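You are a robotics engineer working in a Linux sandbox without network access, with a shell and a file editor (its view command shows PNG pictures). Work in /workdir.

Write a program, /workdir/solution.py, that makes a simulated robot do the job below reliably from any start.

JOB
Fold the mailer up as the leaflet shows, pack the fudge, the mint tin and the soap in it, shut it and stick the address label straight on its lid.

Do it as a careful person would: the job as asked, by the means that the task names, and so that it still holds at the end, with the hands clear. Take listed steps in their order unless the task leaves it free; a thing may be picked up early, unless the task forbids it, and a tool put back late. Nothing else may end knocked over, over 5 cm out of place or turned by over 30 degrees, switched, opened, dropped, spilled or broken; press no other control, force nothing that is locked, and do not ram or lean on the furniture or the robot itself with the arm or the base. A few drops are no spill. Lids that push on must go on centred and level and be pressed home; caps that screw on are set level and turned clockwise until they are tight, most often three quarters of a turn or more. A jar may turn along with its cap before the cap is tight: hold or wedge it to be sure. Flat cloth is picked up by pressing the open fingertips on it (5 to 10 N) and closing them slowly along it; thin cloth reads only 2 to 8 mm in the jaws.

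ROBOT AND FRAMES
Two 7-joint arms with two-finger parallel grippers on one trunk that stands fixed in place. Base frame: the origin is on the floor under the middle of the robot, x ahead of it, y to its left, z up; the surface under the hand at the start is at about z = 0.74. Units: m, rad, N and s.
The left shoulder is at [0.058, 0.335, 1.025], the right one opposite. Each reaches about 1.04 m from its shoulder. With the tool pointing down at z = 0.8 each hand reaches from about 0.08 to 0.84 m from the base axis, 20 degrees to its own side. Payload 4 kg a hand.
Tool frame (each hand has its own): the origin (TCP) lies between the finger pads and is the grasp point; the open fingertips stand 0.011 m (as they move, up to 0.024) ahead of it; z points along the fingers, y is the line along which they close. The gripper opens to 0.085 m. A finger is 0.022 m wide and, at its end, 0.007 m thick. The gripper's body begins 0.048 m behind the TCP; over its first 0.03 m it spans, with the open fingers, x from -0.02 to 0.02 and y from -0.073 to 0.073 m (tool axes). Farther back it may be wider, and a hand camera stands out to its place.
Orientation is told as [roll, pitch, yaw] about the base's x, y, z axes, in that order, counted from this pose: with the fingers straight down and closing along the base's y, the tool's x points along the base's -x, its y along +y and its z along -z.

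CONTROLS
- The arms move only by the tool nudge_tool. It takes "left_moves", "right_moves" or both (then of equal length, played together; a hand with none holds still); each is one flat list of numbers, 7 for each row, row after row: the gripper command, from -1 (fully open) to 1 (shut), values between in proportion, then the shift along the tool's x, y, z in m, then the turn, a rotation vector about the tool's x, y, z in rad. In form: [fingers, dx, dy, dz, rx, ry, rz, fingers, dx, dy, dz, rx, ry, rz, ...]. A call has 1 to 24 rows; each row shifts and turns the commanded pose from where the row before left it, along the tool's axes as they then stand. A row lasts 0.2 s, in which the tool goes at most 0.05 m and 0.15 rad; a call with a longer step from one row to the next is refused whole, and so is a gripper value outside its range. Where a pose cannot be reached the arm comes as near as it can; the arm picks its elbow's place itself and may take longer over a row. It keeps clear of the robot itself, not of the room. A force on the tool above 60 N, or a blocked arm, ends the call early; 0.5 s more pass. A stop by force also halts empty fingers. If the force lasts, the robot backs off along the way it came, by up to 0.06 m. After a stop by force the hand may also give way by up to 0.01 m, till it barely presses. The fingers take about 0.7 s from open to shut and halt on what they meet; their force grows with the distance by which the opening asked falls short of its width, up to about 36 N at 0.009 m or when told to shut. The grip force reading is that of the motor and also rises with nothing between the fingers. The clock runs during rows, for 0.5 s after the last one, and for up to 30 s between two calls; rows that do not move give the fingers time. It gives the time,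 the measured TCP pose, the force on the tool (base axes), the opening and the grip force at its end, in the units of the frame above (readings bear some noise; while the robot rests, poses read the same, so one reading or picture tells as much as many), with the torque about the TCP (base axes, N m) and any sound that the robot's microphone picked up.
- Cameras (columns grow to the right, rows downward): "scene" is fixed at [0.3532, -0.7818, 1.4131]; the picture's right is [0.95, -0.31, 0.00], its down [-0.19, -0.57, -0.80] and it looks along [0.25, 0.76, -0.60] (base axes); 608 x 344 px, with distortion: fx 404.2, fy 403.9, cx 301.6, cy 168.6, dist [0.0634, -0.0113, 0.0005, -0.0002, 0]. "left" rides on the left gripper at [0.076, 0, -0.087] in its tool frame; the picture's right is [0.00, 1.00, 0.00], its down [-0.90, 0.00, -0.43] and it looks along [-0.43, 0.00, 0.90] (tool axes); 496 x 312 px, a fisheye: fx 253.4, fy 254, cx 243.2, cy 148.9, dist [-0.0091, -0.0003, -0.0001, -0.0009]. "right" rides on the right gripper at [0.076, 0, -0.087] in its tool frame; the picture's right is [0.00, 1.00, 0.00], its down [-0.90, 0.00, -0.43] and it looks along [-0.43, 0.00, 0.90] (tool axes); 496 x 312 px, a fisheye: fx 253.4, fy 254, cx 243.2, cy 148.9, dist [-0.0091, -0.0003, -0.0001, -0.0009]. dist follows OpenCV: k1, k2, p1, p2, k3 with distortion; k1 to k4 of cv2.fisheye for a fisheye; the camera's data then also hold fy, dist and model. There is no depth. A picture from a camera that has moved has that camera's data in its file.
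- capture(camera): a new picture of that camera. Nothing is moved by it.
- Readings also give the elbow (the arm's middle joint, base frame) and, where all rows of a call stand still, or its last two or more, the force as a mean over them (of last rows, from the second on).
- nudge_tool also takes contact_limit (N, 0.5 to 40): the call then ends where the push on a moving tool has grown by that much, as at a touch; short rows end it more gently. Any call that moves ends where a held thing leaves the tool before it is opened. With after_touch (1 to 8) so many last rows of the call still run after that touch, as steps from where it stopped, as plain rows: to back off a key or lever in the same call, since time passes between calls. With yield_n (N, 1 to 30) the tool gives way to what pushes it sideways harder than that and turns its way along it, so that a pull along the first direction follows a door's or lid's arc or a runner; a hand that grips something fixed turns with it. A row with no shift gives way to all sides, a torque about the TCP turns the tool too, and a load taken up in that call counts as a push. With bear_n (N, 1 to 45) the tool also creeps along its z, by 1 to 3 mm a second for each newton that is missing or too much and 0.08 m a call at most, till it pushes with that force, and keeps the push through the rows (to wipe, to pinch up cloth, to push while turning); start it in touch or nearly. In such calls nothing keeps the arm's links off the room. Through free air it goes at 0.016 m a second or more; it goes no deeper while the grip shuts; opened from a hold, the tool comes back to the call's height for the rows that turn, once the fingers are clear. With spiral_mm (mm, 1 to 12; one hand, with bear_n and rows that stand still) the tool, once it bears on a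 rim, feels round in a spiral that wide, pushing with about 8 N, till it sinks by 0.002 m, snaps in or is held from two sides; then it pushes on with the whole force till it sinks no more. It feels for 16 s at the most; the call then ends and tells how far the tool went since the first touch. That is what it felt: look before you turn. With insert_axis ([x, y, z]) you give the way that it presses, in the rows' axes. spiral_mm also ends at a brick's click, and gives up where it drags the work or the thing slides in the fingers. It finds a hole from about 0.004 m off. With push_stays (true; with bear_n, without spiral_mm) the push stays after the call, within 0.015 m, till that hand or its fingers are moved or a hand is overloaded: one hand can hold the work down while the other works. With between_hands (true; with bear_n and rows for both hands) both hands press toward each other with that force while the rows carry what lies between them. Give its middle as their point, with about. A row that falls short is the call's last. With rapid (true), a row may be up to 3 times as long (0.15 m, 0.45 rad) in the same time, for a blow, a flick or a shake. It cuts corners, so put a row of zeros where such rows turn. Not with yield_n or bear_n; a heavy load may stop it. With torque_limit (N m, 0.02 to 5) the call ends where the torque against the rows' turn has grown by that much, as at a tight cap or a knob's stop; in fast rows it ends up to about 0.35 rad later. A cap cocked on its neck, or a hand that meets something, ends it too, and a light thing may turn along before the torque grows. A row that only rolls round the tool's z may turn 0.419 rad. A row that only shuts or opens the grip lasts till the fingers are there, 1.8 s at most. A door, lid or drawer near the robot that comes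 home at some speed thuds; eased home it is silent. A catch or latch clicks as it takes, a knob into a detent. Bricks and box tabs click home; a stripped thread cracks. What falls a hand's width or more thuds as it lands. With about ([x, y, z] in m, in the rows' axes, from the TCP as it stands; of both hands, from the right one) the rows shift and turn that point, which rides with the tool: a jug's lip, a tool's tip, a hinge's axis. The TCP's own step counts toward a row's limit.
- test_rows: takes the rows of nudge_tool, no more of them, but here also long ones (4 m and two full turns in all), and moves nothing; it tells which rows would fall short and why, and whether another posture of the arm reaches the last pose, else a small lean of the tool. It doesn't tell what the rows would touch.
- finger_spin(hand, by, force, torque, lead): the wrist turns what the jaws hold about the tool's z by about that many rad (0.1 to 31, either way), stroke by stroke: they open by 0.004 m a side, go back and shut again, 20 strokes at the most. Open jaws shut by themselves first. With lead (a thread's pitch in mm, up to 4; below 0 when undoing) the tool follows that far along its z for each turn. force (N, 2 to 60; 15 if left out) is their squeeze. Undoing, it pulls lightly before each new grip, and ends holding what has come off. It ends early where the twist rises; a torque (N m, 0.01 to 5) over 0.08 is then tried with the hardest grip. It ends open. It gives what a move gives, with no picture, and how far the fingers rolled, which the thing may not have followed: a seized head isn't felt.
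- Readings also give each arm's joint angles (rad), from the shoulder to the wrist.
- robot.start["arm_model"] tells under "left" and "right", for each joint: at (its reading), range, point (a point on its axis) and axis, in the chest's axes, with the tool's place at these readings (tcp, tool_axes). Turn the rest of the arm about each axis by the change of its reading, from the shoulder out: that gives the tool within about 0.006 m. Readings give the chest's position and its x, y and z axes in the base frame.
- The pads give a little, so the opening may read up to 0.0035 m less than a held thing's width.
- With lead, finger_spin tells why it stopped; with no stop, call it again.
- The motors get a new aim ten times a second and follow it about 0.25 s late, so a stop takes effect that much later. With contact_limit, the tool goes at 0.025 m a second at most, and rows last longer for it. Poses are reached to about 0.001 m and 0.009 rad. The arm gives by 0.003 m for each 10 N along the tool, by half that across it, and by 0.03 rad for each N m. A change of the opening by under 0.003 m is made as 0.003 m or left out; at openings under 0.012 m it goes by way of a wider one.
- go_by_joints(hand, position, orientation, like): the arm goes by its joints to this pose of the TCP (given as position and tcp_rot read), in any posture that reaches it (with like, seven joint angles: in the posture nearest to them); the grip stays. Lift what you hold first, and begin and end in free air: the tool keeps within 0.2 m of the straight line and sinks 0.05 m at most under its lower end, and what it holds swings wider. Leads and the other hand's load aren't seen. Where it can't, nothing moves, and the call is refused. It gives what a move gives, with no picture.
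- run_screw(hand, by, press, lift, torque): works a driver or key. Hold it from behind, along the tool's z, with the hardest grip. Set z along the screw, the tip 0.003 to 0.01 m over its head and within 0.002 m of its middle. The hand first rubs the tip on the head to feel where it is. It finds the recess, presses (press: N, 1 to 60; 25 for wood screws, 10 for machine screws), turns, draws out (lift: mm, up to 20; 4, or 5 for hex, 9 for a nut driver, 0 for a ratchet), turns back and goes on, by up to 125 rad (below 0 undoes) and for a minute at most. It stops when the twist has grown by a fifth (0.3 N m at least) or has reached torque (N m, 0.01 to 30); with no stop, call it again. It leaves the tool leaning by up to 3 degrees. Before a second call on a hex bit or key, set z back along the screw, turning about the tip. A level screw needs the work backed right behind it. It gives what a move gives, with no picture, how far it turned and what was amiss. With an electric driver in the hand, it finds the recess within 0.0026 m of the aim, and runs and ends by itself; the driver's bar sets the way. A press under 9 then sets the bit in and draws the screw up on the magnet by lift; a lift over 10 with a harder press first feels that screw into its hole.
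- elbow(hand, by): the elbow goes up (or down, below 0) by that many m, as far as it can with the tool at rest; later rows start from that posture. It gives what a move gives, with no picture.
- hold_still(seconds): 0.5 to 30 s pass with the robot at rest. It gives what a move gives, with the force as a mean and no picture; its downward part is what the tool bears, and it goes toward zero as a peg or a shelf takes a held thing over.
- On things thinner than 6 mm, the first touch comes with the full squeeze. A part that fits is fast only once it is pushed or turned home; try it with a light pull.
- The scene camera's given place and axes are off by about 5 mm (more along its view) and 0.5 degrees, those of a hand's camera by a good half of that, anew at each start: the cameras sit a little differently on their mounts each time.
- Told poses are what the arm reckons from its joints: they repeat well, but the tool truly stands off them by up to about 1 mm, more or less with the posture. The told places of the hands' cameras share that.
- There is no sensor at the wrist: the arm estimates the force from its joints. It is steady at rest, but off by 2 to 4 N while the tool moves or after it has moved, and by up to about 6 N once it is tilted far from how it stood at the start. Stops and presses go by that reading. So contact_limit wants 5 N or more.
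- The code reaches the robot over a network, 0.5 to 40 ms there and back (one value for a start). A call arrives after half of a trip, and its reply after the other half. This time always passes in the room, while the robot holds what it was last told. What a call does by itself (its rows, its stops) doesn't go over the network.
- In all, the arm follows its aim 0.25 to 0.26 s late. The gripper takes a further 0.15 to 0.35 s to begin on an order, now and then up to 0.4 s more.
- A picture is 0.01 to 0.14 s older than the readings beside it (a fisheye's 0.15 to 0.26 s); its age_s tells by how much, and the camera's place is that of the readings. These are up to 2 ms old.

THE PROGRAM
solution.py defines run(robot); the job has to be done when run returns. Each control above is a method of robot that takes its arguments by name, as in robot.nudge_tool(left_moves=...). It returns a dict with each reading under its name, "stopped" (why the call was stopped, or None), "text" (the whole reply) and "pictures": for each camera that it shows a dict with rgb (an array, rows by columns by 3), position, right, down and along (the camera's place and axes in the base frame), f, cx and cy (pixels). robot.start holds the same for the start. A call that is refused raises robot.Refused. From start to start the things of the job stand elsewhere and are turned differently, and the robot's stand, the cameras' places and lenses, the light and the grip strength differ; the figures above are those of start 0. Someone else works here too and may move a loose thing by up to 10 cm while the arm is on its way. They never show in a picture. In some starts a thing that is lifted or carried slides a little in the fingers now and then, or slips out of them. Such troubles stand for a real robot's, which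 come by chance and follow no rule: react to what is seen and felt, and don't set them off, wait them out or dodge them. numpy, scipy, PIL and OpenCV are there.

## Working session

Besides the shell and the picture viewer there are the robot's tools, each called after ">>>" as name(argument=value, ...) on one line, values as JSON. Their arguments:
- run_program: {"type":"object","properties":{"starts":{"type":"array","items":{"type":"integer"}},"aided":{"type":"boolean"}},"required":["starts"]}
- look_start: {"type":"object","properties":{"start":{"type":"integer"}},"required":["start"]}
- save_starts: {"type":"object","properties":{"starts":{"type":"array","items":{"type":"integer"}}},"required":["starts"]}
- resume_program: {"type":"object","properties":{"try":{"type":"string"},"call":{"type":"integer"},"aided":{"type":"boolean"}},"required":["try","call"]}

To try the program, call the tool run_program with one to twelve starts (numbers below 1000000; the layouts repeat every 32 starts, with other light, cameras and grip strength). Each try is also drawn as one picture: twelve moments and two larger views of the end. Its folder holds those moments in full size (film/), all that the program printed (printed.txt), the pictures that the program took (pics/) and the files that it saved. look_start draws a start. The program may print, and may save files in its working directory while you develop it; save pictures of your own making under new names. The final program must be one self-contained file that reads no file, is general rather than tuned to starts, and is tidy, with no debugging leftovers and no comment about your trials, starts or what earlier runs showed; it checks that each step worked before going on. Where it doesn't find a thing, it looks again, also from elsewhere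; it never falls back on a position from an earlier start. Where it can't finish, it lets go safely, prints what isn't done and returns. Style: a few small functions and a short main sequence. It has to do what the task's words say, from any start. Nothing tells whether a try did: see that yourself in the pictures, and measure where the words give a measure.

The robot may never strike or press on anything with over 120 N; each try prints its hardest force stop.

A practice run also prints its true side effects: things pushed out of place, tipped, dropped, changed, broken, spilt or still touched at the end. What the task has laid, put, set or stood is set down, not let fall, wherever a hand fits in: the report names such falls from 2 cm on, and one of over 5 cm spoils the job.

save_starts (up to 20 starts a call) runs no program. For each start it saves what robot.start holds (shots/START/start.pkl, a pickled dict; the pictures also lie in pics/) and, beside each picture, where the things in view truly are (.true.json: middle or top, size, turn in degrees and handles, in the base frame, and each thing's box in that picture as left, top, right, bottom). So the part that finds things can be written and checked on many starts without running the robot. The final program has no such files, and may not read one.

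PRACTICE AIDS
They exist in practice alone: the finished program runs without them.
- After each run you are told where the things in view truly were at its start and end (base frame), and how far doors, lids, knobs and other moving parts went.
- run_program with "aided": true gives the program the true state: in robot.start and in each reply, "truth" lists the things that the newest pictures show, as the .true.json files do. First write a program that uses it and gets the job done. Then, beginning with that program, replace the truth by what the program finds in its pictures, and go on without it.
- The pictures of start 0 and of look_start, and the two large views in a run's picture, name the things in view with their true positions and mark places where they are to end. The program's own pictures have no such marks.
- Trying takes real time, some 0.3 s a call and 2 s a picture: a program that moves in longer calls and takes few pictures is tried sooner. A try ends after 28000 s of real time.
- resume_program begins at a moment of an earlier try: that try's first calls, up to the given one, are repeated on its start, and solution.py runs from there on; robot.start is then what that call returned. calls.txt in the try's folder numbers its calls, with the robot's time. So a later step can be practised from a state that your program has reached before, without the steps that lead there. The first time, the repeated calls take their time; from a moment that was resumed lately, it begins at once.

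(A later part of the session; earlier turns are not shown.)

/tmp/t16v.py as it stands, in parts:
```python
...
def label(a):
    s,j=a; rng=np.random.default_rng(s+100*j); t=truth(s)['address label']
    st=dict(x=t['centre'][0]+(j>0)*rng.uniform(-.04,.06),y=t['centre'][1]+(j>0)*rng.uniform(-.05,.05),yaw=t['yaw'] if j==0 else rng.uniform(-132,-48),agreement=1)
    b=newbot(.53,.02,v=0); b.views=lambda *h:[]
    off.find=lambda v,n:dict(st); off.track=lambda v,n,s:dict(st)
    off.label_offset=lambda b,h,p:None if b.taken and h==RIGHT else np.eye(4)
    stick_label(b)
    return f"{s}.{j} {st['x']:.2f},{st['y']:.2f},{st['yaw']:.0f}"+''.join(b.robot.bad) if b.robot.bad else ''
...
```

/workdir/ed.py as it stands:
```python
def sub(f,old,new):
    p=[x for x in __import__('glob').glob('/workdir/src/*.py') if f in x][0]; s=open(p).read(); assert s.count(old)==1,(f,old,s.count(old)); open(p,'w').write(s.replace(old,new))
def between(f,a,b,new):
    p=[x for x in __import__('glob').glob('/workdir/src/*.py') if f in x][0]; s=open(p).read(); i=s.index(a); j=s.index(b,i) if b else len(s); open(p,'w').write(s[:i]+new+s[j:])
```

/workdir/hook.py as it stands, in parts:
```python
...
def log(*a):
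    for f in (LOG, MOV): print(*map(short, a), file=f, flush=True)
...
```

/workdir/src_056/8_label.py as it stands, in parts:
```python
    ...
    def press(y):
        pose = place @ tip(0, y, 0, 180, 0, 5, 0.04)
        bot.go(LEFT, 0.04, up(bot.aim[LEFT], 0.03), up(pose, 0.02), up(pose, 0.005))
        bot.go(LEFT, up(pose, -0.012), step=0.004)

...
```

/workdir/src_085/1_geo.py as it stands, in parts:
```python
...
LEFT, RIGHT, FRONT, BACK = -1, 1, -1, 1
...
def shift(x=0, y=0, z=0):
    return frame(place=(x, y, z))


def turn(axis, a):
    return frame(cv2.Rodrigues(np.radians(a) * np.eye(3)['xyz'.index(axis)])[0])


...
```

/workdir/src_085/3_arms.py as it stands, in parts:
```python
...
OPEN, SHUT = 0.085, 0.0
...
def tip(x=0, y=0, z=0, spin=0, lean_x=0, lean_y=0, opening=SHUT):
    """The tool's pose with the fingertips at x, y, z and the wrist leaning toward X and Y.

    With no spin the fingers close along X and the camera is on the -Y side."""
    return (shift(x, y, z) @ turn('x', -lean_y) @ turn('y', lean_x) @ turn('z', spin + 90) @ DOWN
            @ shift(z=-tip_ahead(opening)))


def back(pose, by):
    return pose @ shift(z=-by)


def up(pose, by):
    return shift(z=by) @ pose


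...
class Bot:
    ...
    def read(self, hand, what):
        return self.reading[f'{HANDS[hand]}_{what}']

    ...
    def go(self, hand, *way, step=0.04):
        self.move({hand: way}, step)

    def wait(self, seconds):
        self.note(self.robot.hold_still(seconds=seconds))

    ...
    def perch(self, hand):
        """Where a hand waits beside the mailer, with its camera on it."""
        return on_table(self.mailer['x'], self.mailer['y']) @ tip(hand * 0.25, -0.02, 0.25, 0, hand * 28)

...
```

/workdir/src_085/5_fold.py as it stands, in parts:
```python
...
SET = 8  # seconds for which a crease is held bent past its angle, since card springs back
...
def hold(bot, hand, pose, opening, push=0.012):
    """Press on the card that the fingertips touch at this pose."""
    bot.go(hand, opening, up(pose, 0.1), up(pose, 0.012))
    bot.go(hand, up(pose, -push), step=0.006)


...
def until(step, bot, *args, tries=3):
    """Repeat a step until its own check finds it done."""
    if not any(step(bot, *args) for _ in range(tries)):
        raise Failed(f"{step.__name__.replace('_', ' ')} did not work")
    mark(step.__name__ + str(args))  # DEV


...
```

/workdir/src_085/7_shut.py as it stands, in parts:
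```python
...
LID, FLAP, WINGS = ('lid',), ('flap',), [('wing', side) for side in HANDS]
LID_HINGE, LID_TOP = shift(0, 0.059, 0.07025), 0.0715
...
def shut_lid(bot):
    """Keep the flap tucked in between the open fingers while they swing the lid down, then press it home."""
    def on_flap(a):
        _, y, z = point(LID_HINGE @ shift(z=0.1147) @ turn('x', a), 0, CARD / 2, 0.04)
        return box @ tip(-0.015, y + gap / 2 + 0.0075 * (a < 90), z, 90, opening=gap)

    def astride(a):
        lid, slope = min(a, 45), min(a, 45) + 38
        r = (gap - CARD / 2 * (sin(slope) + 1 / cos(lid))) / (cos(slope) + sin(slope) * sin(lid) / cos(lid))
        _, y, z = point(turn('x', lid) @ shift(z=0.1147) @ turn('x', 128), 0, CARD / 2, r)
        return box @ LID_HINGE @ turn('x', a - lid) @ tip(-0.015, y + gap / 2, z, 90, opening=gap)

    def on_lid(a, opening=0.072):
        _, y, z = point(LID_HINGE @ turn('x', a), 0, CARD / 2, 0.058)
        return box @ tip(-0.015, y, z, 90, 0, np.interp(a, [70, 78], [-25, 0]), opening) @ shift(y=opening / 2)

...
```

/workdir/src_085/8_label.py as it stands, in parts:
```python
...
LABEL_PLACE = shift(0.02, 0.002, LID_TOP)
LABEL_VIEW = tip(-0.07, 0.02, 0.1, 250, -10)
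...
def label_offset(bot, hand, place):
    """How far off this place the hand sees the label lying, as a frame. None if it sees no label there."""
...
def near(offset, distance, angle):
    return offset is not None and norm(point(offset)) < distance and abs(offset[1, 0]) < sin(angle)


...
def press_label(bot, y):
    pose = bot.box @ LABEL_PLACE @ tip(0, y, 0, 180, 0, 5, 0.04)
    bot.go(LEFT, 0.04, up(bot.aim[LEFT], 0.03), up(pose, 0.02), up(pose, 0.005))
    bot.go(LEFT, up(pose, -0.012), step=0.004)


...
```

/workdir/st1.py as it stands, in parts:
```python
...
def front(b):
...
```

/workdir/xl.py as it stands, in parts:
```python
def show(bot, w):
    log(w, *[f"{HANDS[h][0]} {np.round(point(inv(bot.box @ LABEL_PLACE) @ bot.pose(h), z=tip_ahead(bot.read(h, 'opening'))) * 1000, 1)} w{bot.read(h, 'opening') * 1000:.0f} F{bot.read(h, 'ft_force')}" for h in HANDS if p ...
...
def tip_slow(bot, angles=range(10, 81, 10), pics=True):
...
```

>>> resume_program(try="084_start313", call=562, aided=true)

```text
start 313: the program ran to its end; ended at 1031 s after 17 calls; force stops 0; side effects: none; picture: runs/101_start313/film.png
truly, at the start (base frame, m): mailer middle [0.53, 0.167, 0.741], turned -140.0 degrees; fudge middle [0.514, 0.49, 0.748], turned -5.0 degrees; mailer inside top [0.532, 0.164, 0.743], turned -140.0 degrees; mint tin middle [0.672, 0.433, 0.748], turned -62.0 degrees; soap middle [0.423, 0.365, 0.748], turned -6.0 degrees; address label middle [0.577, -0.295, 0.816], turned -80.0 degrees; mailer right inner wall middle [0.37, 0.033, 0.741], turned to 0.0 degrees (shut 90.0, open 0.0); mailer right wall top middle [0.399, 0.057, 0.741], turned to -0.0 degrees (shut 90.0, open 0.0); mailer right outer wall middle [0.428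, 0.081, 0.741], turned to -0.0 degrees (shut 90.0, open 0.0); mailer right back ear middle [0.496, 0.018, 0.741], turned to 0.0 degrees (shut 90.0, open 0.0); mailer right front ear middle [0.377, 0.159, 0.741], turned to -0.0 degrees (shut 90.0, open 0.0); mailer right lid wing middle [0.563, -0.048, 0.741], turned to 0.0 degrees (shut 90.0, open 0.0); mailer back wall middle [0.59, 0.095, 0.741], turned to -0.0 degrees (shut 90.0, open 0.0); mailer left front ear middle [0.563, 0.315, 0.741], turned to -0.0 degrees (shut 90.0, open 0.0); mailer front wall middle [0.469, 0.238, 0.741], turned to 0.0 degrees (shut 90.0, open 0.0); mailer lid middle [0.649, 0.025, 0.741], turned to -0.0 degrees (shut 90.0, open 0.0)
truly, at the end (base frame, m): address label middle [0.674, 0.003, 0.74], turned -91.0 degrees; mailer left wall top middle [0.537, 0.12, 0.811], turned to 85.4 degrees (shut 90.0, open 0.0); mailer right wall top middle [0.534, -0.07, 0.81], turned to 90.6 degrees (shut 90.0, open 0.0); mailer left outer wall middle [0.537, 0.124, 0.776], turned to 89.6 degrees (shut 90.0, open 0.0); mailer right outer wall middle [0.534, -0.073, 0.776], turned to 89.6 degrees (shut 90.0, open 0.0); mailer left lid wing middle [0.539, 0.113, 0.783], turned to 89.2 degrees (shut 90.0, open 0.0); mailer left inner wall middle [0.537, 0.117, 0.777], turned to 94.0 degrees (shut 90.0, open 0.0); mailer right inner wall middle [0.534, -0.066, 0.776], turned to 88.8 degrees (shut 90.0, open 0.0); mailer right lid wing middle [0.536, -0.061, 0.783], turned to 91.9 degrees (shut 90.0, open 0.0); label feeder middle [0.61, -0.289, 0.777], turned -80.0 degrees; mailer lid middle [0.536, 0.025, 0.808], turned to 91.4 degrees (shut 90.0, open 0.0); mailer tuck flap middle [0.479, 0.026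, 0.775], turned to 88.2 degrees (shut 90.0, open 0.0); mailer front wall middle [0.476, 0.026, 0.776], turned to 89.4 degrees (shut 90.0, open 0.0)
truly, parts that move: mailer right inner wall turns from 90 (shut) to 0 (open) degrees: 0 at the start, 0 to 88.8 on the way, 88.8 at the end; mailer right wall top turns from 90 (shut) to 0 (open) degrees: -0 at the start, -0 to 90.6 on the way, 90.6 at the end; mailer right outer wall turns from 90 (shut) to 0 (open) degrees: -0 at the start, -0 to 90.4 on the way, 89.6 at the end; mailer right back ear turns from 90 (shut) to 0 (open) degrees: 0 at the start, 0 to 0 on the way, 0 at the end; mailer right front ear turns from 90 (shut) to 0 (open) degrees: -0 at the start, -0 to -0 on the way, -0 at the end; mailer right lid wing turns from 90 (shut) to 0 (open) degrees: 0 at the start, 0 to 91.9 on the way, 91.9 at the end; mailer back wall turns from 90 (shut) to 0 (open) degrees: -0 at the start, -0 to -0 on the way, -0 at the end; mailer left front ear turns from 90 (shut) to 0 (open) degrees: -0 at the start, -0 to -0 on the way, -0 at the end
```

```bash
cd /workdir && cat > ll <<'E'
#!/bin/bash
d=$(ls -d /workdir/runs/* | tail -1); cat $d/log.txt | grep -v 'left the tool' | cut -c1-${1:-200}
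E
chmod +x ll; ./ll
```

```text
press r [-19.5   0.1   6.4] w40 F[-1.1, 0.2, 7.5] [([0.532, 0.005, 0.81], -91.0, 2, [0.808, 0.812])] [([0.535, 0.024, 0.808], 91.5)]
20 [('address label', [0.563, 0.006, 0.827], 17, [0.812, 0.842]), ('mailer lid', [0.565, 0.025, 0.825], None, None)]
35 [('address label', [0.668, 0.003, 0.756], 37, [0.726, 0.786]), ('mailer lid', [0.588, 0.025, 0.83], None, None)]
50 [('address label', [0.674, 0.003, 0.74], 0, [0.74, 0.74]), ('mailer lid', [0.612, 0.024, 0.829], None, None)]
let go l [-220.1   -1.7   68.5] w50 F[1.8, 1.3, 0.4] r [180.3  -1.4  67.8] w50 F[1.8, -0.7, 1.2] [([0.674, 0.003, 0.74], -91.0, 0, [0.74, 0.74])] [([0.536, 0.025, 0.808], 91.4)]
== one call 579 t1031
== end call 579 t1031
real 39.6
```

```bash
cd /workdir; cat > x1.py <<'E'
def STEPS():
    def one(bot):
        P = lambda x, y, z, lx=20: bot.box @ LABEL_PLACE @ tip(x, y, z, 0, lx, opening=0.04) @ shift(y=0.02)
        hold(bot, LEFT, bot.box @ tip(-0.07, 0, LID_TOP, 90, -25, 0, 0.06), 0.06, 0.015)
        bot.go(RIGHT, 0.04, P(-0.006, -0.04, 0.1), P(-0.006, -0.04, 0.01))
        bot.go(RIGHT, P(-0.006, -0.04, -0.005), step=0.003); show(bot, f'press')
        bot.go(RIGHT, P(-0.006, 0.04, -0.003), step=0.006); show(bot, f'rubbed')
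        bot.go(RIGHT, P(0, 0.04, 0.1))
        tip_slow(bot, [20, 35, 50], False)
    return [one]
def withdraw(bot): pass
E
./mk2 resume=084_start313:562 xl.py x1.py
```

```text
1342 lines
```

>>> resume_program(try="084_start313", call=562, aided=true)

```text
start 313: the program ran to its end; ended at 1040 s after 20 calls; force stops 0; side effects: none; picture: runs/102_start313/film.png
truly, at the start (base frame, m): mailer middle [0.53, 0.167, 0.741], turned -140.0 degrees; fudge middle [0.514, 0.49, 0.748], turned -5.0 degrees; mailer inside top [0.532, 0.164, 0.743], turned -140.0 degrees; mint tin middle [0.672, 0.433, 0.748], turned -62.0 degrees; soap middle [0.423, 0.365, 0.748], turned -6.0 degrees; address label middle [0.577, -0.295, 0.816], turned -80.0 degrees; mailer right inner wall middle [0.37, 0.033, 0.741], turned to 0.0 degrees (shut 90.0, open 0.0); mailer right wall top middle [0.399, 0.057, 0.741], turned to -0.0 degrees (shut 90.0, open 0.0); mailer right outer wall middle [0.428, 0.081, 0.741], turned to -0.0 degrees (shut 90.0, open 0.0); mailer right back ear middle [0.496, 0.018, 0.741], turned to 0.0 degrees (shut 90.0, open 0.0); mailer right front ear middle [0.377, 0.159, 0.741], turned to -0.0 degrees (shut 90.0, open 0.0); mailer right lid wing middle [0.563, -0.048, 0.741], turned to 0.0 degrees (shut 90.0, open 0.0); mailer back wall middle [0.59, 0.095, 0.741], turned to -0.0 degrees (shut 90.0, open 0.0); mailer left front ear middle [0.563, 0.315, 0.741], turned to -0.0 degrees (shut 90.0, open 0.0); mailer front wall middle [0.469, 0.238, 0.741], turned to 0.0 degrees (shut 90.0, open 0.0); mailer lid middle [0.649, 0.025, 0.741], turned to -0.0 degrees (shut 90.0, open 0.0)
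truly, at the end (base frame, m): address label middle [0.533, 0.005, 0.81], turned -91.0 degrees; mailer left wall top middle [0.537, 0.12, 0.811], turned to 85.4 degrees (shut 90.0, open 0.0); mailer right wall top middle [0.534, -0.071, 0.81], turned to 90.5 degrees (shut 90.0, open 0.0); mailer left outer wall middle [0.537, 0.123, 0.776], turned to 89.6 degrees (shut 90.0, open 0.0); mailer right outer wall middle [0.534, -0.074, 0.776], turned to 89.6 degrees (shut 90.0, open 0.0); mailer left lid wing middle [0.538, 0.112, 0.783], turned to 89.2 degrees (shut 90.0, open 0.0); mailer left inner wall middle [0.537, 0.116, 0.777], turned to 94.0 degrees (shut 90.0, open 0.0); mailer right inner wall middle [0.534, -0.067, 0.776], turned to 88.9 degrees (shut 90.0, open 0.0); mailer right lid wing middle [0.535, -0.062, 0.783], turned to 91.9 degrees (shut 90.0, open 0.0); label feeder middle [0.61, -0.289, 0.777], turned -80.0 degrees; mailer lid middle [0.536, 0.025, 0.808], turned to 91.2 degrees (shut 90.0, open 0.0); mailer tuck flap middle [0.479, 0.025, 0.775], turned to 88.4 degrees (shut 90.0, open 0.0); mailer front wall middle [0.476, 0.026, 0.776], turned to 89.4 degrees (shut 90.0, open 0.0)
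truly, parts that move: mailer right inner wall turns from 90 (shut) to 0 (open) degrees: 0 at the start, 0 to 88.9 on the way, 88.9 at the end; mailer right wall top turns from 90 (shut) to 0 (open) degrees: -0 at the start, -0 to 90.6 on the way, 90.5 at the end; mailer right outer wall turns from 90 (shut) to 0 (open) degrees: -0 at the start, -0 to 90.4 on the way, 89.6 at the end; mailer right back ear turns from 90 (shut) to 0 (open) degrees: 0 at the start, 0 to 0 on the way, 0 at the end; mailer right front ear turns from 90 (shut) to 0 (open) degrees: -0 at the start, -0 to -0 on the way, -0 at the end; mailer right lid wing turns from 90 (shut) to 0 (open) degrees: 0 at the start, 0 to 91.9 on the way, 91.9 at the end; mailer back wall turns from 90 (shut) to 0 (open) degrees: -0 at the start, -0 to -0 on the way, -0 at the end; mailer left front ear turns from 90 (shut) to 0 (open) degrees: -0 at the start, -0 to -0 on the way, -0 at the end
```

```bash
cd /workdir && ./ll
```

```text
press l [-89.1   2.    1.5] w64 F[-0.9, 2.2, 29.1] r [-24.5 -39.5   4.4] w40 F[-1.6, -1.5, 8.2] [([0.532, 0.005, 0.81], -91.0, 2, [0.807, 0.812])] [([0.535, 0.024, 0.808], 91.5)]
rubbed l [-89.    2.    1.4] w63 F[-1.0, 2.2, 29.0] r [-24.9  39.7   4.3] w41 F[-1.8, -0.6, 5.3] [([0.532, 0.005, 0.81], -91.0, 2, [0.807, 0.812])] [([0.535, 0.024, 0.808], 91.5)]
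20 [('address label', [0.563, 0.005, 0.827], 17, [0.812, 0.842]), ('mailer lid', [0.565, 0.025, 0.824], None, None)]
35 [('address label', [0.587, 0.004, 0.833], 32, [0.806, 0.86]), ('mailer lid', [0.588, 0.024, 0.83], None, None)]
50 [('address label', [0.611, 0.004, 0.832], 47, [0.795, 0.869]), ('mailer lid', [0.612, 0.024, 0.829], None, None)]
let go l [-220.4   -2.1   68. ] w50 F[0.8, 0.0, -0.1] r [180.1  -1.8  68.7] w50 F[1.6, 0.1, -1.2] [([0.533, 0.005, 0.81], -91.0, 2, [0.808, 0.812])] [([0.536, 0.025, 0.808], 91.2)]
== one call 582 t1040
== end call 582 t1040
real 69.8
```

```bash
cd /workdir; cat > x1.py <<'E'
def STEPS():
    def one(bot):
        P = lambda x, y, z, lx=20: bot.box @ LABEL_PLACE @ tip(x, y, z, 0, lx, opening=0.04) @ shift(y=0.02)
        bot.go(RIGHT, 0.04, P(-0.006, -0.04, 0.1))
        for y in (-0.04, -0.02, 0, 0.02, 0.04):
            bot.go(RIGHT, P(-0.006, y, 0.01))
            bot.go(RIGHT, P(-0.006, y, -0.004), step=0.003); show(bot, f'press')
            bot.go(RIGHT, P(-0.006, y, 0.01))
        bot.go(RIGHT, P(0, 0.04, 0.1))
        tip_slow(bot, [20, 35], False)
    return [one]
def withdraw(bot): pass
E
./mk2 resume=084_start313:562 xl.py x1.py
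```

```text
1343 lines
```

>>> resume_program(try="084_start313", call=562, aided=true)

```text
start 313: the program ran to its end; ended at 1041 s after 29 calls; force stops 0; side effects: none; picture: runs/103_start313/film.png
truly, at the start (base frame, m): mailer middle [0.53, 0.167, 0.741], turned -140.0 degrees; fudge middle [0.514, 0.49, 0.748], turned -5.0 degrees; mailer inside top [0.532, 0.164, 0.743], turned -140.0 degrees; mint tin middle [0.672, 0.433, 0.748], turned -62.0 degrees; soap middle [0.423, 0.365, 0.748], turned -6.0 degrees; address label middle [0.577, -0.295, 0.816], turned -80.0 degrees; mailer right inner wall middle [0.37, 0.033, 0.741], turned to 0.0 degrees (shut 90.0, open 0.0); mailer right wall top middle [0.399, 0.057, 0.741], turned to -0.0 degrees (shut 90.0, open 0.0); mailer right outer wall middle [0.428, 0.081, 0.741], turned to -0.0 degrees (shut 90.0, open 0.0); mailer right back ear middle [0.496, 0.018, 0.741], turned to 0.0 degrees (shut 90.0, open 0.0); mailer right front ear middle [0.377, 0.159, 0.741], turned to -0.0 degrees (shut 90.0, open 0.0); mailer right lid wing middle [0.563, -0.048, 0.741], turned to 0.0 degrees (shut 90.0, open 0.0); mailer back wall middle [0.59, 0.095, 0.741], turned to -0.0 degrees (shut 90.0, open 0.0); mailer left front ear middle [0.563, 0.315, 0.741], turned to -0.0 degrees (shut 90.0, open 0.0); mailer front wall middle [0.469, 0.238, 0.741], turned to 0.0 degrees (shut 90.0, open 0.0); mailer lid middle [0.649, 0.025, 0.741], turned to -0.0 degrees (shut 90.0, open 0.0)
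truly, at the end (base frame, m): address label middle [0.677, 0.003, 0.74], turned -91.0 degrees; mailer left wall top middle [0.537, 0.121, 0.811], turned to 85.4 degrees (shut 90.0, open 0.0); mailer right wall top middle [0.534, -0.07, 0.81], turned to 90.6 degrees (shut 90.0, open 0.0); mailer left outer wall middle [0.537, 0.124, 0.776], turned to 89.6 degrees (shut 90.0, open 0.0); mailer right outer wall middle [0.534, -0.073, 0.776], turned to 89.6 degrees (shut 90.0, open 0.0); mailer left lid wing middle [0.538, 0.113, 0.783], turned to 89.2 degrees (shut 90.0, open 0.0); mailer left inner wall middle [0.537, 0.117, 0.777], turned to 94.0 degrees (shut 90.0, open 0.0); mailer right inner wall middle [0.534, -0.066, 0.776], turned to 88.8 degrees (shut 90.0, open 0.0); mailer right lid wing middle [0.535, -0.061, 0.783], turned to 91.9 degrees (shut 90.0, open 0.0); label feeder middle [0.61, -0.289, 0.777], turned -80.0 degrees; mailer lid middle [0.536, 0.025, 0.808], turned to 91.4 degrees (shut 90.0, open 0.0); mailer tuck flap middle [0.479, 0.026, 0.775], turned to 88.2 degrees (shut 90.0, open 0.0); mailer front wall middle [0.476, 0.027, 0.776], turned to 89.4 degrees (shut 90.0, open 0.0)
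truly, parts that move: mailer right inner wall turns from 90 (shut) to 0 (open) degrees: 0 at the start, 0 to 88.8 on the way, 88.8 at the end; mailer right wall top turns from 90 (shut) to 0 (open) degrees: -0 at the start, -0 to 90.6 on the way, 90.6 at the end; mailer right outer wall turns from 90 (shut) to 0 (open) degrees: -0 at the start, -0 to 90.4 on the way, 89.6 at the end; mailer right back ear turns from 90 (shut) to 0 (open) degrees: 0 at the start, 0 to 0 on the way, 0 at the end; mailer right front ear turns from 90 (shut) to 0 (open) degrees: -0 at the start, -0 to -0 on the way, -0 at the end; mailer right lid wing turns from 90 (shut) to 0 (open) degrees: 0 at the start, 0 to 91.9 on the way, 91.9 at the end; mailer back wall turns from 90 (shut) to 0 (open) degrees: -0 at the start, -0 to -0 on the way, -0 at the end; mailer left front ear turns from 90 (shut) to 0 (open) degrees: -0 at the start, -0 to -0 on the way, -0 at the end
```

```bash
cd /workdir && ./ll; cat > x1.py <<'E'
def STEPS():
    def one(bot):
        P = lambda x, y, z: bot.box @ LABEL_PLACE @ tip(x, y, z, 0, 0, opening=0.04)
        hold(bot, LEFT, bot.box @ tip(-0.08, 0, LID_TOP, 90, -35, 0, 0.06), 0.06, 0.012)
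        bot.go(RIGHT, 0.04, P(0, -0.036, 0.1), P(0, -0.036, 0.01))
        bot.go(RIGHT, P(0, -0.036, -0.008), step=0.003); show(bot, f'press')
        bot.go(RIGHT, P(0, 0.038, -0.006), step=0.006); show(bot, f'rubbed')
        bot.go(RIGHT, P(0, 0.038, 0.1))
        tip_slow(bot, [20, 35], False)
    return [one]
def withdraw(bot): pass
E
./mk2 resume=084_start313:562 xl.py x1.py
```

```text
press r [-24.4 -39.7   5.1] w40 F[-1.8, -0.9, 7.4] [([0.532, 0.005, 0.81], -91.0, 2, [0.808, 0.812])] [([0.535, 0.024, 0.808], 91.5)]
press r [-24.8 -19.8   5.6] w40 F[-0.3, -3.4, 8.0] [([0.552, 0.005, 0.811], -91.0, 2, [0.808, 0.813])] [([0.535, 0.024, 0.808], 91.5)]
press r [-24.4   0.5   6.2] w40 F[-0.8, -3.7, 9.4] [([0.552, 0.005, 0.811], -91.0, 2, [0.808, 0.813])] [([0.535, 0.024, 0.808], 91.5)]
press r [-24.5  20.8   6.7] w40 F[-1.1, -3.1, 10.1] [([0.552, 0.005, 0.811], -91.0, 2, [0.808, 0.813])] [([0.535, 0.024, 0.808], 91.5)]
press r [-24.5  39.9   7.1] w40 F[-2.2, -1.8, 10.2] [([0.552, 0.005, 0.811], -91.0, 2, [0.808, 0.813])] [([0.535, 0.024, 0.808], 91.5)]
20 [('address label', [0.582, 0.006, 0.822], 17, [0.807, 0.837]), ('mailer lid', [0.565, 0.025, 0.825], None, None)]
35 [('address label', [0.662, 0.004, 0.764], 45, [0.729, 0.8]), ('mailer lid', [0.588, 0.025, 0.83], None, None)]
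let go l [-220.3   -2.5   67.4] w50 F[2.3, -1.1, 1.1] r [180.2  -2.2  67.8] w50 F[2.9, -0.2, 1.5] [([0.677, 0.003, 0.74], -91.0, 0, [0.74, 0.74])] [([0.536, 0.025, 0.808], 91.4)]
== one call 591 t1041
== end call 591 t1041
real 55.54
1342 lines
```

>>> resume_program(try="084_start313", call=562, aided=true)

```text
start 313: the program ran to its end; ended at 1036 s after 18 calls; force stops 0; side effects: none; picture: runs/104_start313/film.png
truly, at the start (base frame, m): mailer middle [0.53, 0.167, 0.741], turned -140.0 degrees; fudge middle [0.514, 0.49, 0.748], turned -5.0 degrees; mailer inside top [0.532, 0.164, 0.743], turned -140.0 degrees; mint tin middle [0.672, 0.433, 0.748], turned -62.0 degrees; soap middle [0.423, 0.365, 0.748], turned -6.0 degrees; address label middle [0.577, -0.295, 0.816], turned -80.0 degrees; mailer right inner wall middle [0.37, 0.033, 0.741], turned to 0.0 degrees (shut 90.0, open 0.0); mailer right wall top middle [0.399, 0.057, 0.741], turned to -0.0 degrees (shut 90.0, open 0.0); mailer right outer wall middle [0.428, 0.081, 0.741], turned to -0.0 degrees (shut 90.0, open 0.0); mailer right back ear middle [0.496, 0.018, 0.741], turned to 0.0 degrees (shut 90.0, open 0.0); mailer right front ear middle [0.377, 0.159, 0.741], turned to -0.0 degrees (shut 90.0, open 0.0); mailer right lid wing middle [0.563, -0.048, 0.741], turned to 0.0 degrees (shut 90.0, open 0.0); mailer back wall middle [0.59, 0.095, 0.741], turned to -0.0 degrees (shut 90.0, open 0.0); mailer left front ear middle [0.563, 0.315, 0.741], turned to -0.0 degrees (shut 90.0, open 0.0); mailer front wall middle [0.469, 0.238, 0.741], turned to 0.0 degrees (shut 90.0, open 0.0); mailer lid middle [0.649, 0.025, 0.741], turned to -0.0 degrees (shut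 90.0, open 0.0)
truly, at the end (base frame, m): address label middle [0.533, 0.006, 0.81], turned -91.0 degrees; mailer left wall top middle [0.537, 0.121, 0.811], turned to 85.4 degrees (shut 90.0, open 0.0); mailer right wall top middle [0.534, -0.07, 0.81], turned to 90.6 degrees (shut 90.0, open 0.0); mailer right outer wall middle [0.534, -0.073, 0.776], turned to 89.6 degrees (shut 90.0, open 0.0); mailer left outer wall middle [0.538, 0.124, 0.776], turned to 89.6 degrees (shut 90.0, open 0.0); mailer left lid wing middle [0.539, 0.113, 0.783], turned to 89.2 degrees (shut 90.0, open 0.0); mailer left inner wall middle [0.537, 0.117, 0.777], turned to 94.0 degrees (shut 90.0, open 0.0); mailer right inner wall middle [0.534, -0.066, 0.776], turned to 88.8 degrees (shut 90.0, open 0.0); mailer right lid wing middle [0.535, -0.061, 0.783], turned to 91.9 degrees (shut 90.0, open 0.0); label feeder middle [0.61, -0.289, 0.777], turned -80.0 degrees; mailer lid middle [0.536, 0.025, 0.808], turned to 91.4 degrees (shut 90.0, open 0.0); mailer tuck flap middle [0.479, 0.026, 0.775], turned to 88.3 degrees (shut 90.0, open 0.0); mailer front wall middle [0.476, 0.027, 0.776], turned to 89.4 degrees (shut 90.0, open 0.0)
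truly, parts that move: mailer right inner wall turns from 90 (shut) to 0 (open) degrees: 0 at the start, 0 to 88.8 on the way, 88.8 at the end; mailer right wall top turns from 90 (shut) to 0 (open) degrees: -0 at the start, -0 to 90.6 on the way, 90.6 at the end; mailer right outer wall turns from 90 (shut) to 0 (open) degrees: -0 at the start, -0 to 90.4 on the way, 89.6 at the end; mailer right back ear turns from 90 (shut) to 0 (open) degrees: 0 at the start, 0 to 0 on the way, 0 at the end; mailer right front ear turns from 90 (shut) to 0 (open) degrees: -0 at the start, -0 to -0 on the way, -0 at the end; mailer right lid wing turns from 90 (shut) to 0 (open) degrees: 0 at the start, 0 to 91.9 on the way, 91.9 at the end; mailer back wall turns from 90 (shut) to 0 (open) degrees: -0 at the start, -0 to -0 on the way, -0 at the end; mailer left front ear turns from 90 (shut) to 0 (open) degrees: -0 at the start, -0 to -0 on the way, -0 at the end
```

```bash
cd /workdir && ./ll
```

```text
press l [-98.3   1.    1.8] w63 F[-1.1, -2.2, 27.7] r [ -0.4 -34.6  -3. ] w40 F[-2.5, -2.2, 10.9] [([0.532, 0.005, 0.81], -91.0, 2, [0.807, 0.812])] [([0.535, 0.024, 0.808], 91.5)]
rubbed l [-98.3   1.1   1.8] w63 F[-1.0, -2.3, 27.5] r [-2.6 35.4 -0. ] w40 F[-8.0, 0.9, 11.0] [([0.532, 0.005, 0.81], -91.0, 2, [0.807, 0.812])] [([0.535, 0.024, 0.808], 91.5)]
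20 [('address label', [0.563, 0.006, 0.827], 18, [0.812, 0.842]), ('mailer lid', [0.566, 0.025, 0.825], None, None)]
35 [('address label', [0.586, 0.005, 0.833], 33, [0.806, 0.86]), ('mailer lid', [0.588, 0.025, 0.83], None, None)]
let go l [-220.2   -1.8   68.8] w50 F[-0.2, -1.6, 1.1] r [180.   -0.7  67.8] w50 F[3.3, -0.3, -0.2] [([0.533, 0.006, 0.81], -91.0, 2, [0.808, 0.812])] [([0.536, 0.025, 0.808], 91.4)]
== one call 580 t1036
== end call 580 t1036
real 66.98
```

```bash
cd /workdir; for d in runs/084_start*; do grep 'label off' $d/log.txt | tail -1 | sed 's/.*agreement//' ; done; grep -h 'roll_in\|fold_side' runs/084_start313/moves.txt | sed 's/ J[-0-9.,]*//g; s/<[^ ]*//' | cut -c1-150 | awk 'NR>8' | head -48
```

```text
:1} [536.4   5.  811.5] -0.5747 [[0.533, 0.006, 0.81], -92.0, 2]
:1} [535.4   5.  811.5] -1.257 [[0.533, 0.005, 0.81], -91.0, 2]
:1} [534.7   2.8 811.5] -0.7918 [[0.533, 0.001, 0.811], -91.0, 2]
:0.9891} [534.   -2.8 811.5] -0.8622 [[0.533, -0.002, 0.81], -92.0, 2]
:1} [534.7   5.5 811.5] -1.415 [[0.532, 0.006, 0.81], -91.0, 2]
:1} [533.3  -0.4 811.5] -1.054 [[0.53, -0.001, 0.81], -92.0, 2]
:1} [535.2   1.4 811.5] -0.9008 [[0.534, 0.002, 0.811], -92.0, 2]
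:1} [537.1   4.  811.5] -1.737 [[0.533, 0.005, 0.81], -91.0, 2]
:1} [534.9   1.7 811.5] -0.8426 [[0.535, 0.002, 0.811], -91.0, 2]
:1} [536.9   1.7 811.5] -1.943 [[0.538, -0.002, 0.811], -92.0, 2]
:1} [534.9   4.4 811.5] -1.521 [[0.532, 0.005, 0.81], -92.0, 2]
:1} [534.9   3.1 811.5] -1.256 [[0.532, 0.002, 0.81], -91.0, 2]
271 roll_in:863 t497 l:e-1,-0,-0 F0,-2,1 w37 g1 Rfe=90.3 Rbe=90.3 Lo=55.6 Ro=0.7
272 roll_in:864 t498 l:e-0,0,1 F2,2,-0 w37 g0 Rfe=90.4 Rbe=90.4 Lo=86.6
273 roll_in:865 t501 l:e0,0,0 F1,-0,1 w37 g0 Lt=9.5 Li=124.7 Rfe=90.3 Lo=87.6 Rbe=90.3 Lbe=89.1
274 roll_in:866 t502 l:e-0,-1,1 F1,-4,4 w37 g1 | (0.524, 0.156, -84.0, 0) Li=135.5 Lo=90.4 Rfe=89.8 Lt=15.1 Lfe=90.0 Lbe=89.9 Rbe=89.9 Ro=0.6 F=86.8
275 roll_in:867 t505 l:e0,-1,-0 F2,-5,0 w9 g40 Li=122.0 Lt=57.5 Rfe=89.7 Lfe=89.9 F=86.9
276 roll_in:868 t509 | (0.524, 0.157, -84.0, 0) Li=120.8 Lt=58.8 Rfe=89.0 Rbe=89.2
277 roll_in:869 t511 l:e-0,-2,1 F1,-5,-1 w19 g2 | (0.524, 0.158, -84.0, 0) Li=122.5 Lt=53.9 Rfe=88.5 Lfe=90.0 Lbe=90.0 Rbe=88.8 F=87.0
278 roll_in:870 t512 l:e0,-5,1 F1,-10,1 w20 g3 | (0.523, 0.161, -84.0, 0) Lo=90.5 Lt=56.7 Rfe=87.5 Rbe=87.9
279 roll_in:871 t514 l:e1,-6,8 F2,-8,15 w14 g6 | (0.523, 0.162, -84.0, 0) Lo=90.4 Li=107.6 Rfe=86.9 Lt=72.5 Rbe=87.2 F=87.1
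280 roll_in:874 t514 l:e1,-6,10 F1,-8,21 w14 g4 Li=100.3 Rfe=86.8 Lt=80.0
   >> 280 roll_in:874 heard: click, click
281 roll_in:874 t515 l:e1,-7,13 F-0,-7,26 w14 g5 Li=98.8 Rfe=86.6 Lt=81.5 Rbe=87.0
282 roll_in:874 t516 l:e1,-7,16 F-1,-7,30 w14 g4 Lo=90.3 Li=94.6 Rfe=86.5 Lbe=89.9 Lt=85.8 Rbe=86.9
283 roll_in:874 t516 l:e1,-7,18 F-2,-6,37 w14 g4 Lo=90.4 Li=92.7 Rfe=86.4 Lbe=90.0 Lt=87.7 Rbe=86.8 F=87.2
284 roll_in:874 t517 l:e1,-7,21 F-4,-5,44 w14 g4 Li=91.6 Lt=88.8 Rbe=86.7
285 roll_in:874 t518 l:e1,-7,24 F-5,-4,50 w14 g4 Li=90.8 Rfe=86.3 Lt=89.6
286 roll_in:875 t521 | (0.523, 0.161, -84.0, 0) Li=89.8 Lt=90.6 Rbe=86.6 F=87.3
287 roll_in:876 t522 l:e-0,-1,0 F1,-2,-1 w13 g0 | (0.523, 0.16, -84.0, 1) Lo=89.6 Li=91.3 Rfe=87.1 Lt=89.0 Lfe=89.5 Lbe=89.5 Rbe=87.3 Ro=1.2 F=87.2
288 roll_in:877 t523 l:e0,-0,0 F2,-1,1 w40 g0 | (0.523, 0.157, -83.0, 0) Li=91.4 Lt=88.0 Rfe=88.8 Rbe=88.9 Ro=0.7
289 roll_in:878 t524 l:e-1,0,0 F2,-2,1 w40 g0 | (0.523, 0.156, -83.0, 0) Rfe=89.4 Rbe=89.5 F=87.4
290 look:464 t526 l:e-0,0,0 F4,0,1 w40 g0 B=84
291 look:465 t527
== roll_in(-1,) call 292 t527
293 fold_side:898 t532 r:e0,1,1 F1,1,1 w3 g35 | (0.523, 0.155, -83.0, 1) F=91 B=88
294 let_go:697 t534 r:e0,1,-0 F2,-0,0 w40 g0 | (0.523, 0.156, -83.0, 0)
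295 let_go:698 t535 r:e-0,1,0 F1,-0,0 w40 g0
296 look:464 t537 l:e1,0,-0 F2,-2,1 w40 g0 r:e-0,0,0 F0,1,0 w40 g0
297 look:465 t538
300 clamp:813 t542 l:e-0,-1,1 F2,-1,1 w40 g0
301 clamp:814 t544 l:e-0,-0,-0 F0,-1,0 w10 g40 | (0.523, 0.155, -83.0, 0) Li=93
302 clamp:815 t544 l:e0,-1,4 F-1,-2,10 w10 g40 | (0.524, 0.155, -83.0, 0)
303 look:464 t545 r:e-0,-0,0 F0,0,2 w40 g0 | (0.524, 0.154, -83.0, 0)
304 look:465 t546
326 roll_in:860 t590 r:e-0,0,0 F2,0,0 w85 g0 Li=92.7 Lo=89.7 Lt=87.7 Ro=18.5 Rfe=90.0
327 roll_in:861 t591 r:e-0,0,-0 F2,-2,0 w85 g0 Ri=92.6 Rt=4.3 Ro=19.2
328 roll_in:862 t593 r:e-0,-1,-0 F1,-1,1 w85 g1 Lo=90.0 Ri=92.5 Lfe=89.6 Lbe=89.6 Ro=55.8
329 roll_in:863 t595 r:e-0,0,0 F1,-0,1 w36 g0 Lo=89.7 Lfe=89.5 Lbe=89.5 Ro=57.4
330 roll_in:864 t596 r:e-0,-0,0 F1,-3,1 w36 g0 Ri=92.4 Ro=89.2
331 roll_in:865 t599 r:e0,0,2 F2,-1,2 w36 g1 Rt=6.9 Ri=123.6 Ro=90.3 Rbe=90.0
332 roll_in:866 t600 r:e-0,-1,1 F-0,-1,5 w37 g0 | (0.525, 0.156, -83.0, 0) Ri=139.9 Li=92.8 Lo=89.8 Ro=90.4 Rt=10.7
333 roll_in:867 t604 r:e-1,0,-0 F1,2,0 w9 g28 Ri=121.8 Rt=57.7 Lt=87.6 Lfe=89.6 Rbe=89.9 Rfe=89.9
334 roll_in:868 t608 Ri=120.5 Rt=59.1 Lfe=89.5
335 roll_in:869 t610 r:e-1,2,1 F1,3,1 w20 g1 | (0.525, 0.154, -83.0, 0) Ri=124.5 Li=92.9 Lo=89.7 Ro=90.5 Lt=87.5 Rt=50.6 Rfe=90.2 Rbe=90.1
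336 roll_in:870 t610 r:e-2,5,1 F1,6,-0 w20 g3 | (0.525, 0.151, -83.0, 0) Lo=89.6 Ri=124.0 Rt=53.7 Rfe=90.0 Rbe=90.0
337 roll_in:871 t612 r:e-1,7,9 F-1,4,12 w14 g5 Ro=90.4 Ri=115.5 Li=93.1 Lt=87.4 Rfe=89.9 Rt=64.3
338 roll_in:874 t613 r:e-1,7,11 F-2,5,15 w14 g4 Ro=90.3 Ri=108.5 Lt=87.3 Rt=71.6
339 roll_in:874 t614 r:e-1,7,13 F-2,5,19 w13 g3 Ri=100.0 Rbe=89.9 Rt=80.3
   >> 339 roll_in:874 heard: click, click
```

```bash
cd /workdir && python3 - <<'E'
from ed import *
# shared hold on the right wall
between('7_', "def shut_lid(bot):", "def shut_lid(bot):", '''@contextlib.contextmanager
def rim_held(bot):
    """Meanwhile the right hand holds the mailer down by the top of its right wall."""
    clear, rim_top = bot.box @ tip(0.24, -0.03, 0.2, 90, 10), bot.box @ tip(0.1, -0.005, 0.07, 90, 30, opening=0.06)
    bot.go(RIGHT, 0.06, clear, back(rim_top, 0.055), up(rim_top, 0.01))
    bot.go(RIGHT, up(rim_top, -0.012), step=0.005)
    yield
    bot.go(RIGHT, back(rim_top, 0.1), clear)


''')
between('7_', "    rim_top = box @ tip(0.1, -0.005, 0.07, 90, 30, opening=0.06)\n    bot.move", "    bot.mailer.update({LID: 90", '''    bot.go(LEFT, gap, up(bot.perch(LEFT), 0.03), up(on_flap(60), 0.04))
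    with rim_held(bot):
        bot.go(LEFT, *map(on_flap, range(60, 101, 10)), astride(10))
        bot.go(LEFT, *map(astride, np.linspace(13, 70, 20)), step=0.01)
        for a, opening in np.linspace((70, gap), (78, 0.072), 7)[1:]:
            bot.go(LEFT, opening, on_lid(a, opening))
        bot.go(LEFT, *map(on_lid, range(80, 91, 2)), up(on_lid(90), -0.01), step=0.005)
        bot.wait(SET)
        bot.go(LEFT, up(on_lid(90), 0.1))
''')
between('8_', "def press_label(bot, y):", "def stick_label", '''def on_label(bot, y, z, opening=0.04):
    """The left hand's pose over the label. The lid slopes a little toward the front."""
    return bot.box @ LABEL_PLACE @ turn('x', 2) @ tip(0, y, z, 180, 0, 5, opening)


def rub_label(bot):
    """Rub the label down all over, lane by lane: its glue does not take under a mere press."""
    pushes = []
    for opening in (0.04, 0.056, 0.024, 0.008):
        bot.go(LEFT, opening, on_label(bot, 0.02, -0.007, opening), step=0.004)
        for y in (0.038, -0.015, 0.038, -0.04, 0.02):
            bot.go(LEFT, on_label(bot, y, -0.007, opening), step=0.007)
            pushes.append(bot.read(LEFT, 'ft_force')[2])
            show(bot, f'   rub {opening} {y}')  # DEV
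    log('   pushes', np.array(pushes))  # DEV
    return np.median(pushes) > 4


''')
between('8_', "    press_label(bot, 0.02)\n", "    bot.taken = {}\n    bot.go(RIGHT, 0.012", '''    hold(bot, LEFT, on_label(bot, 0.02, 0), 0.04)
''')
between('8_', "    for y in (-0.01, -0.038, 0.038):", "    if not near(label_offset(bot, LEFT, bot.box @ LABEL_PLACE), 0.012", '''    with rim_held(bot):
        until(rub_label, bot)
        bot.go(LEFT, on_label(bot, 0.02, 0.05), step=0.01)
    bot.go(LEFT, OPEN, bot.box @ LABEL_PLACE @ LABEL_VIEW)
''')
E
cat > x1.py <<'E'
def STEPS():
    def tip_test(bot): tip_slow(bot, [20, 35, 50, 65, 80], False)
    return [label_mailer, tip_test]
E
./mk2 resume=084_start313:516 xl.py x1.py
```

```text
1355 lines
```

>>> resume_program(try="084_start313", call=516, aided=true)

```text
start 313: the program ran to its end; ended at 1067 s after 73 calls; force stops 0; side effects: none; picture: runs/105_start313/film.png
truly, at the start (base frame, m): mailer middle [0.53, 0.167, 0.741], turned -140.0 degrees; fudge middle [0.514, 0.49, 0.748], turned -5.0 degrees; mailer inside top [0.532, 0.164, 0.743], turned -140.0 degrees; mint tin middle [0.672, 0.433, 0.748], turned -62.0 degrees; soap middle [0.423, 0.365, 0.748], turned -6.0 degrees; address label middle [0.577, -0.295, 0.816], turned -80.0 degrees; mailer right inner wall middle [0.37, 0.033, 0.741], turned to 0.0 degrees (shut 90.0, open 0.0); mailer right wall top middle [0.399, 0.057, 0.741], turned to -0.0 degrees (shut 90.0, open 0.0); mailer right outer wall middle [0.428, 0.081, 0.741], turned to -0.0 degrees (shut 90.0, open 0.0); mailer right back ear middle [0.496, 0.018, 0.741], turned to 0.0 degrees (shut 90.0, open 0.0); mailer right front ear middle [0.377, 0.159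, 0.741], turned to -0.0 degrees (shut 90.0, open 0.0); mailer right lid wing middle [0.563, -0.048, 0.741], turned to 0.0 degrees (shut 90.0, open 0.0); mailer back wall middle [0.59, 0.095, 0.741], turned to -0.0 degrees (shut 90.0, open 0.0); mailer left front ear middle [0.563, 0.315, 0.741], turned to -0.0 degrees (shut 90.0, open 0.0); mailer front wall middle [0.469, 0.238, 0.741], turned to 0.0 degrees (shut 90.0, open 0.0); mailer lid middle [0.649, 0.025, 0.741], turned to -0.0 degrees (shut 90.0, open 0.0)
truly, at the end (base frame, m): address label middle [0.605, 0.013, 0.81], turned -85.0 degrees
truly, parts that move: mailer right inner wall turns from 90 (shut) to 0 (open) degrees: 0 at the start, 0 to 89.5 on the way, 89.5 at the end; mailer right wall top turns from 90 (shut) to 0 (open) degrees: -0 at the start, -0 to 90.7 on the way, 89.9 at the end; mailer right outer wall turns from 90 (shut) to 0 (open) degrees: -0 at the start, -0 to 90.3 on the way, 89.6 at the end; mailer right back ear turns from 90 (shut) to 0 (open) degrees: 0 at the start, 0 to 0 on the way, 0 at the end; mailer right front ear turns from 90 (shut) to 0 (open) degrees: -0 at the start, -0 to -0 on the way, -0 at the end; mailer right lid wing turns from 90 (shut) to 0 (open) degrees: 0 at the start, 0 to 91.9 on the way, 91.7 at the end; mailer back wall turns from 90 (shut) to 0 (open) degrees: -0 at the start, -0 to 91.1 on the way, 90.8 at the end; mailer left front ear turns from 90 (shut) to 0 (open) degrees: -0 at the start, -0 to -0 on the way, -0 at the end
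Stopped: the label is not stuck on straight. Not done: label mailer, tip test
```

```bash
cd /workdir && ./ll 300 | sed 's/ r \[[^]]*\] w[0-9]* F\[[^]]*\]//' | cut -c1-170
```

```text
   label {x:0.5774 y:-0.2953 yaw:-79.7 agreement:0.9853} {name:address label centre:[0.577, -0.295, 0.816] size:[0.076, 0.1, 0.0] yaw:-80 tilt:0 foot_top_z:[0.815, 0.816]
   label off {x:0.5772 y:-0.2942 z:-2.776e-17 yaw:-79.57 agreement:0.8043} [ 577.4 -295.3  815.8] 0.1271 [[0.577, -0.295, 0.816], -80.0, 0]
   label off {x:0.6233 y:-0.3451 z:-2.776e-17 yaw:-64.03 agreement:0.05435} [ 577.4 -295.3  815.8] 15.48 [[0.59, -0.293, 0.895], -79.0, 68]
  look 537 t945 (534,24,-91.5) q1.00
   label off {x:0.5336 y:0.005654 z:-0.0043 yaw:-92.65 agreement:0.8913} [535.7   4.4 811.5] -1.135 [[0.533, 0.005, 0.81], -91.0, 2]
   rub 0.04 0.038 l [ 2.2 36.4  1.6] w40 F[-4.1, -0.3, 11.7] [([0.538, 0.005, 0.814], -91.0, 2, [0.812, 0.815])] [([0.54, 0.024, 0.812], 91.5)]
   rub 0.04 -0.015 l [ 0.5 -9.9 -1.2] w40 F[7.3, -0.8, 9.7] [([0.533, 0.005, 0.81], -91.0, 2, [0.808, 0.812])] [([0.535, 0.024, 0.808], 91.2)]
   rub 0.04 0.038 l [ 3.1 35.1  1.6] w40 F[-5.2, -2.1, 13.4] [([0.538, 0.005, 0.814], -91.0, 2, [0.812, 0.816])] [([0.54, 0.024, 0.812], 91.5)]
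   rub 0.04 -0.04 l [  0.4 -34.2  -2.1] w40 F[7.3, -2.7, 10.8] [([0.533, 0.005, 0.81], -91.0, 2, [0.808, 0.812])] [([0.535, 0.024, 0.808], 91.2)]
   rub 0.04 0.02 l [ 3.  16.8  0.7] w40 F[-5.9, -1.1, 13.7] [([0.535, 0.005, 0.811], -91.0, 1, [0.81, 0.812])] [([0.537, 0.024, 0.809], 91.5)]
   rub 0.056 0.038 l [ 2.5 35.7  1.4] w57 F[-3.9, 0.1, 10.9] [([0.538, 0.005, 0.814], -91.0, 2, [0.812, 0.816])] [([0.54, 0.024, 0.812], 91.5)]
   rub 0.056 -0.015 l [ 0.7 -9.6 -1.2] w56 F[7.4, -0.6, 9.8] [([0.533, 0.005, 0.81], -91.0, 2, [0.808, 0.812])] [([0.535, 0.024, 0.808], 91.2)]
   rub 0.056 0.038 l [ 2.5 36.3  1.5] w57 F[-4.5, 0.2, 10.6] [([0.538, 0.005, 0.814], -91.0, 2, [0.812, 0.816])] [([0.54, 0.024, 0.812], 91.5)]
   rub 0.056 -0.04 l [  0.7 -34.2  -2.3] w56 F[9.3, -1.4, 9.4] [([0.533, 0.005, 0.81], -91.0, 2, [0.808, 0.812])] [([0.535, 0.024, 0.808], 91.2)]
   rub 0.056 0.02 l [ 2.7 17.8  0.3] w57 F[-4.7, -0.2, 13.1] [([0.535, 0.005, 0.811], -91.0, 1, [0.81, 0.812])] [([0.537, 0.024, 0.809], 91.5)]
   rub 0.024 0.038 l [ 0.8 35.9  1. ] w24 F[-3.4, 0.7, 15.4] [([0.546, 0.008, 0.812], -96.0, 0, [0.811, 0.812])] [([0.549, 0.027, 0.81], 91.5)]
   rub 0.024 -0.015 l [-0.9 -9.8 -1.2] w24 F[9.8, -1.4, 10.7] [([0.539, 0.008, 0.81], -95.0, 2, [0.808, 0.812])] [([0.542, 0.027, 0.808], 91.2)]
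   rub 0.024 0.038 l [ 0.8 35.4 -1.1] w24 F[-2.2, -2.4, 13.4] [([0.582, 0.006, 0.81], -99.0, 2, [0.808, 0.812])] [([0.587, 0.025, 0.808], 91.5)]
   rub 0.024 -0.04 l [ -0.7 -35.6  -2.7] w24 F[7.1, -1.7, 11.8] [([0.545, 0.01, 0.81], -97.0, 2, [0.808, 0.812])] [([0.549, 0.028, 0.808], 91.2)]
   rub 0.024 0.02 l [ 0.9 17.6 -2.3] w24 F[-2.8, -1.4, 8.9] [([0.598, 0.006, 0.81], -97.0, 2, [0.808, 0.812])] [([0.602, 0.025, 0.808], 91.5)]
   rub 0.008 0.038 l [ 0.9 34.7 -2.4] w7 F[-3.7, -1.9, 9.5] [([0.613, 0.003, 0.81], -96.0, 2, [0.808, 0.812])] [([0.617, 0.022, 0.808], 91.5)]
   rub 0.008 -0.015 l [ -0.9 -11.7  -2.5] w7 F[6.3, -0.8, 8.9] [([0.57, 0.006, 0.81], -94.0, 2, [0.808, 0.812])] [([0.573, 0.025, 0.808], 91.2)]
   rub 0.008 0.038 l [ 0.6 35.3 -2.3] w7 F[-3.2, -0.6, 9.8] [([0.616, 0.003, 0.81], -96.0, 2, [0.808, 0.812])] [([0.619, 0.022, 0.808], 91.5)]
   rub 0.008 -0.04 l [ -0.6 -35.4  -2. ] w7 F[7.0, -1.2, 13.8] [([0.556, 0.015, 0.816], -86.0, 9, [0.808, 0.824])] [([0.556, 0.034, 0.814], 91.2)]
   rub 0.008 0.02 l [ 1.3 16.7 -1.6] w7 F[-2.9, -2.6, 11.5] [([0.605, 0.013, 0.81], -85.0, 2, [0.808, 0.812])] [([0.605, 0.032, 0.808], 91.5)]
   pushes [11.7  9.7 13.4 10.8 13.7 10.9  9.8 10.6  9.4 13.1 15.4 10.7 13.4 11.8  8.9  9.5  8.9  9.8 13.8 11.5]
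== rub_label() call 576 t1037
   label off {x:0.606 y:0.01346 z:-0.0043 yaw:-86.24 agreement:0.9891} [535.7   4.4 811.5] 5.265 [[0.605, 0.013, 0.81], -85.0, 2]
FAILED run:1241 label_mailer:1216 until:908 <genexpr>:908 stick_label:1211 the label is not stuck on straight
== end call 589 t1067
real 308.8
```

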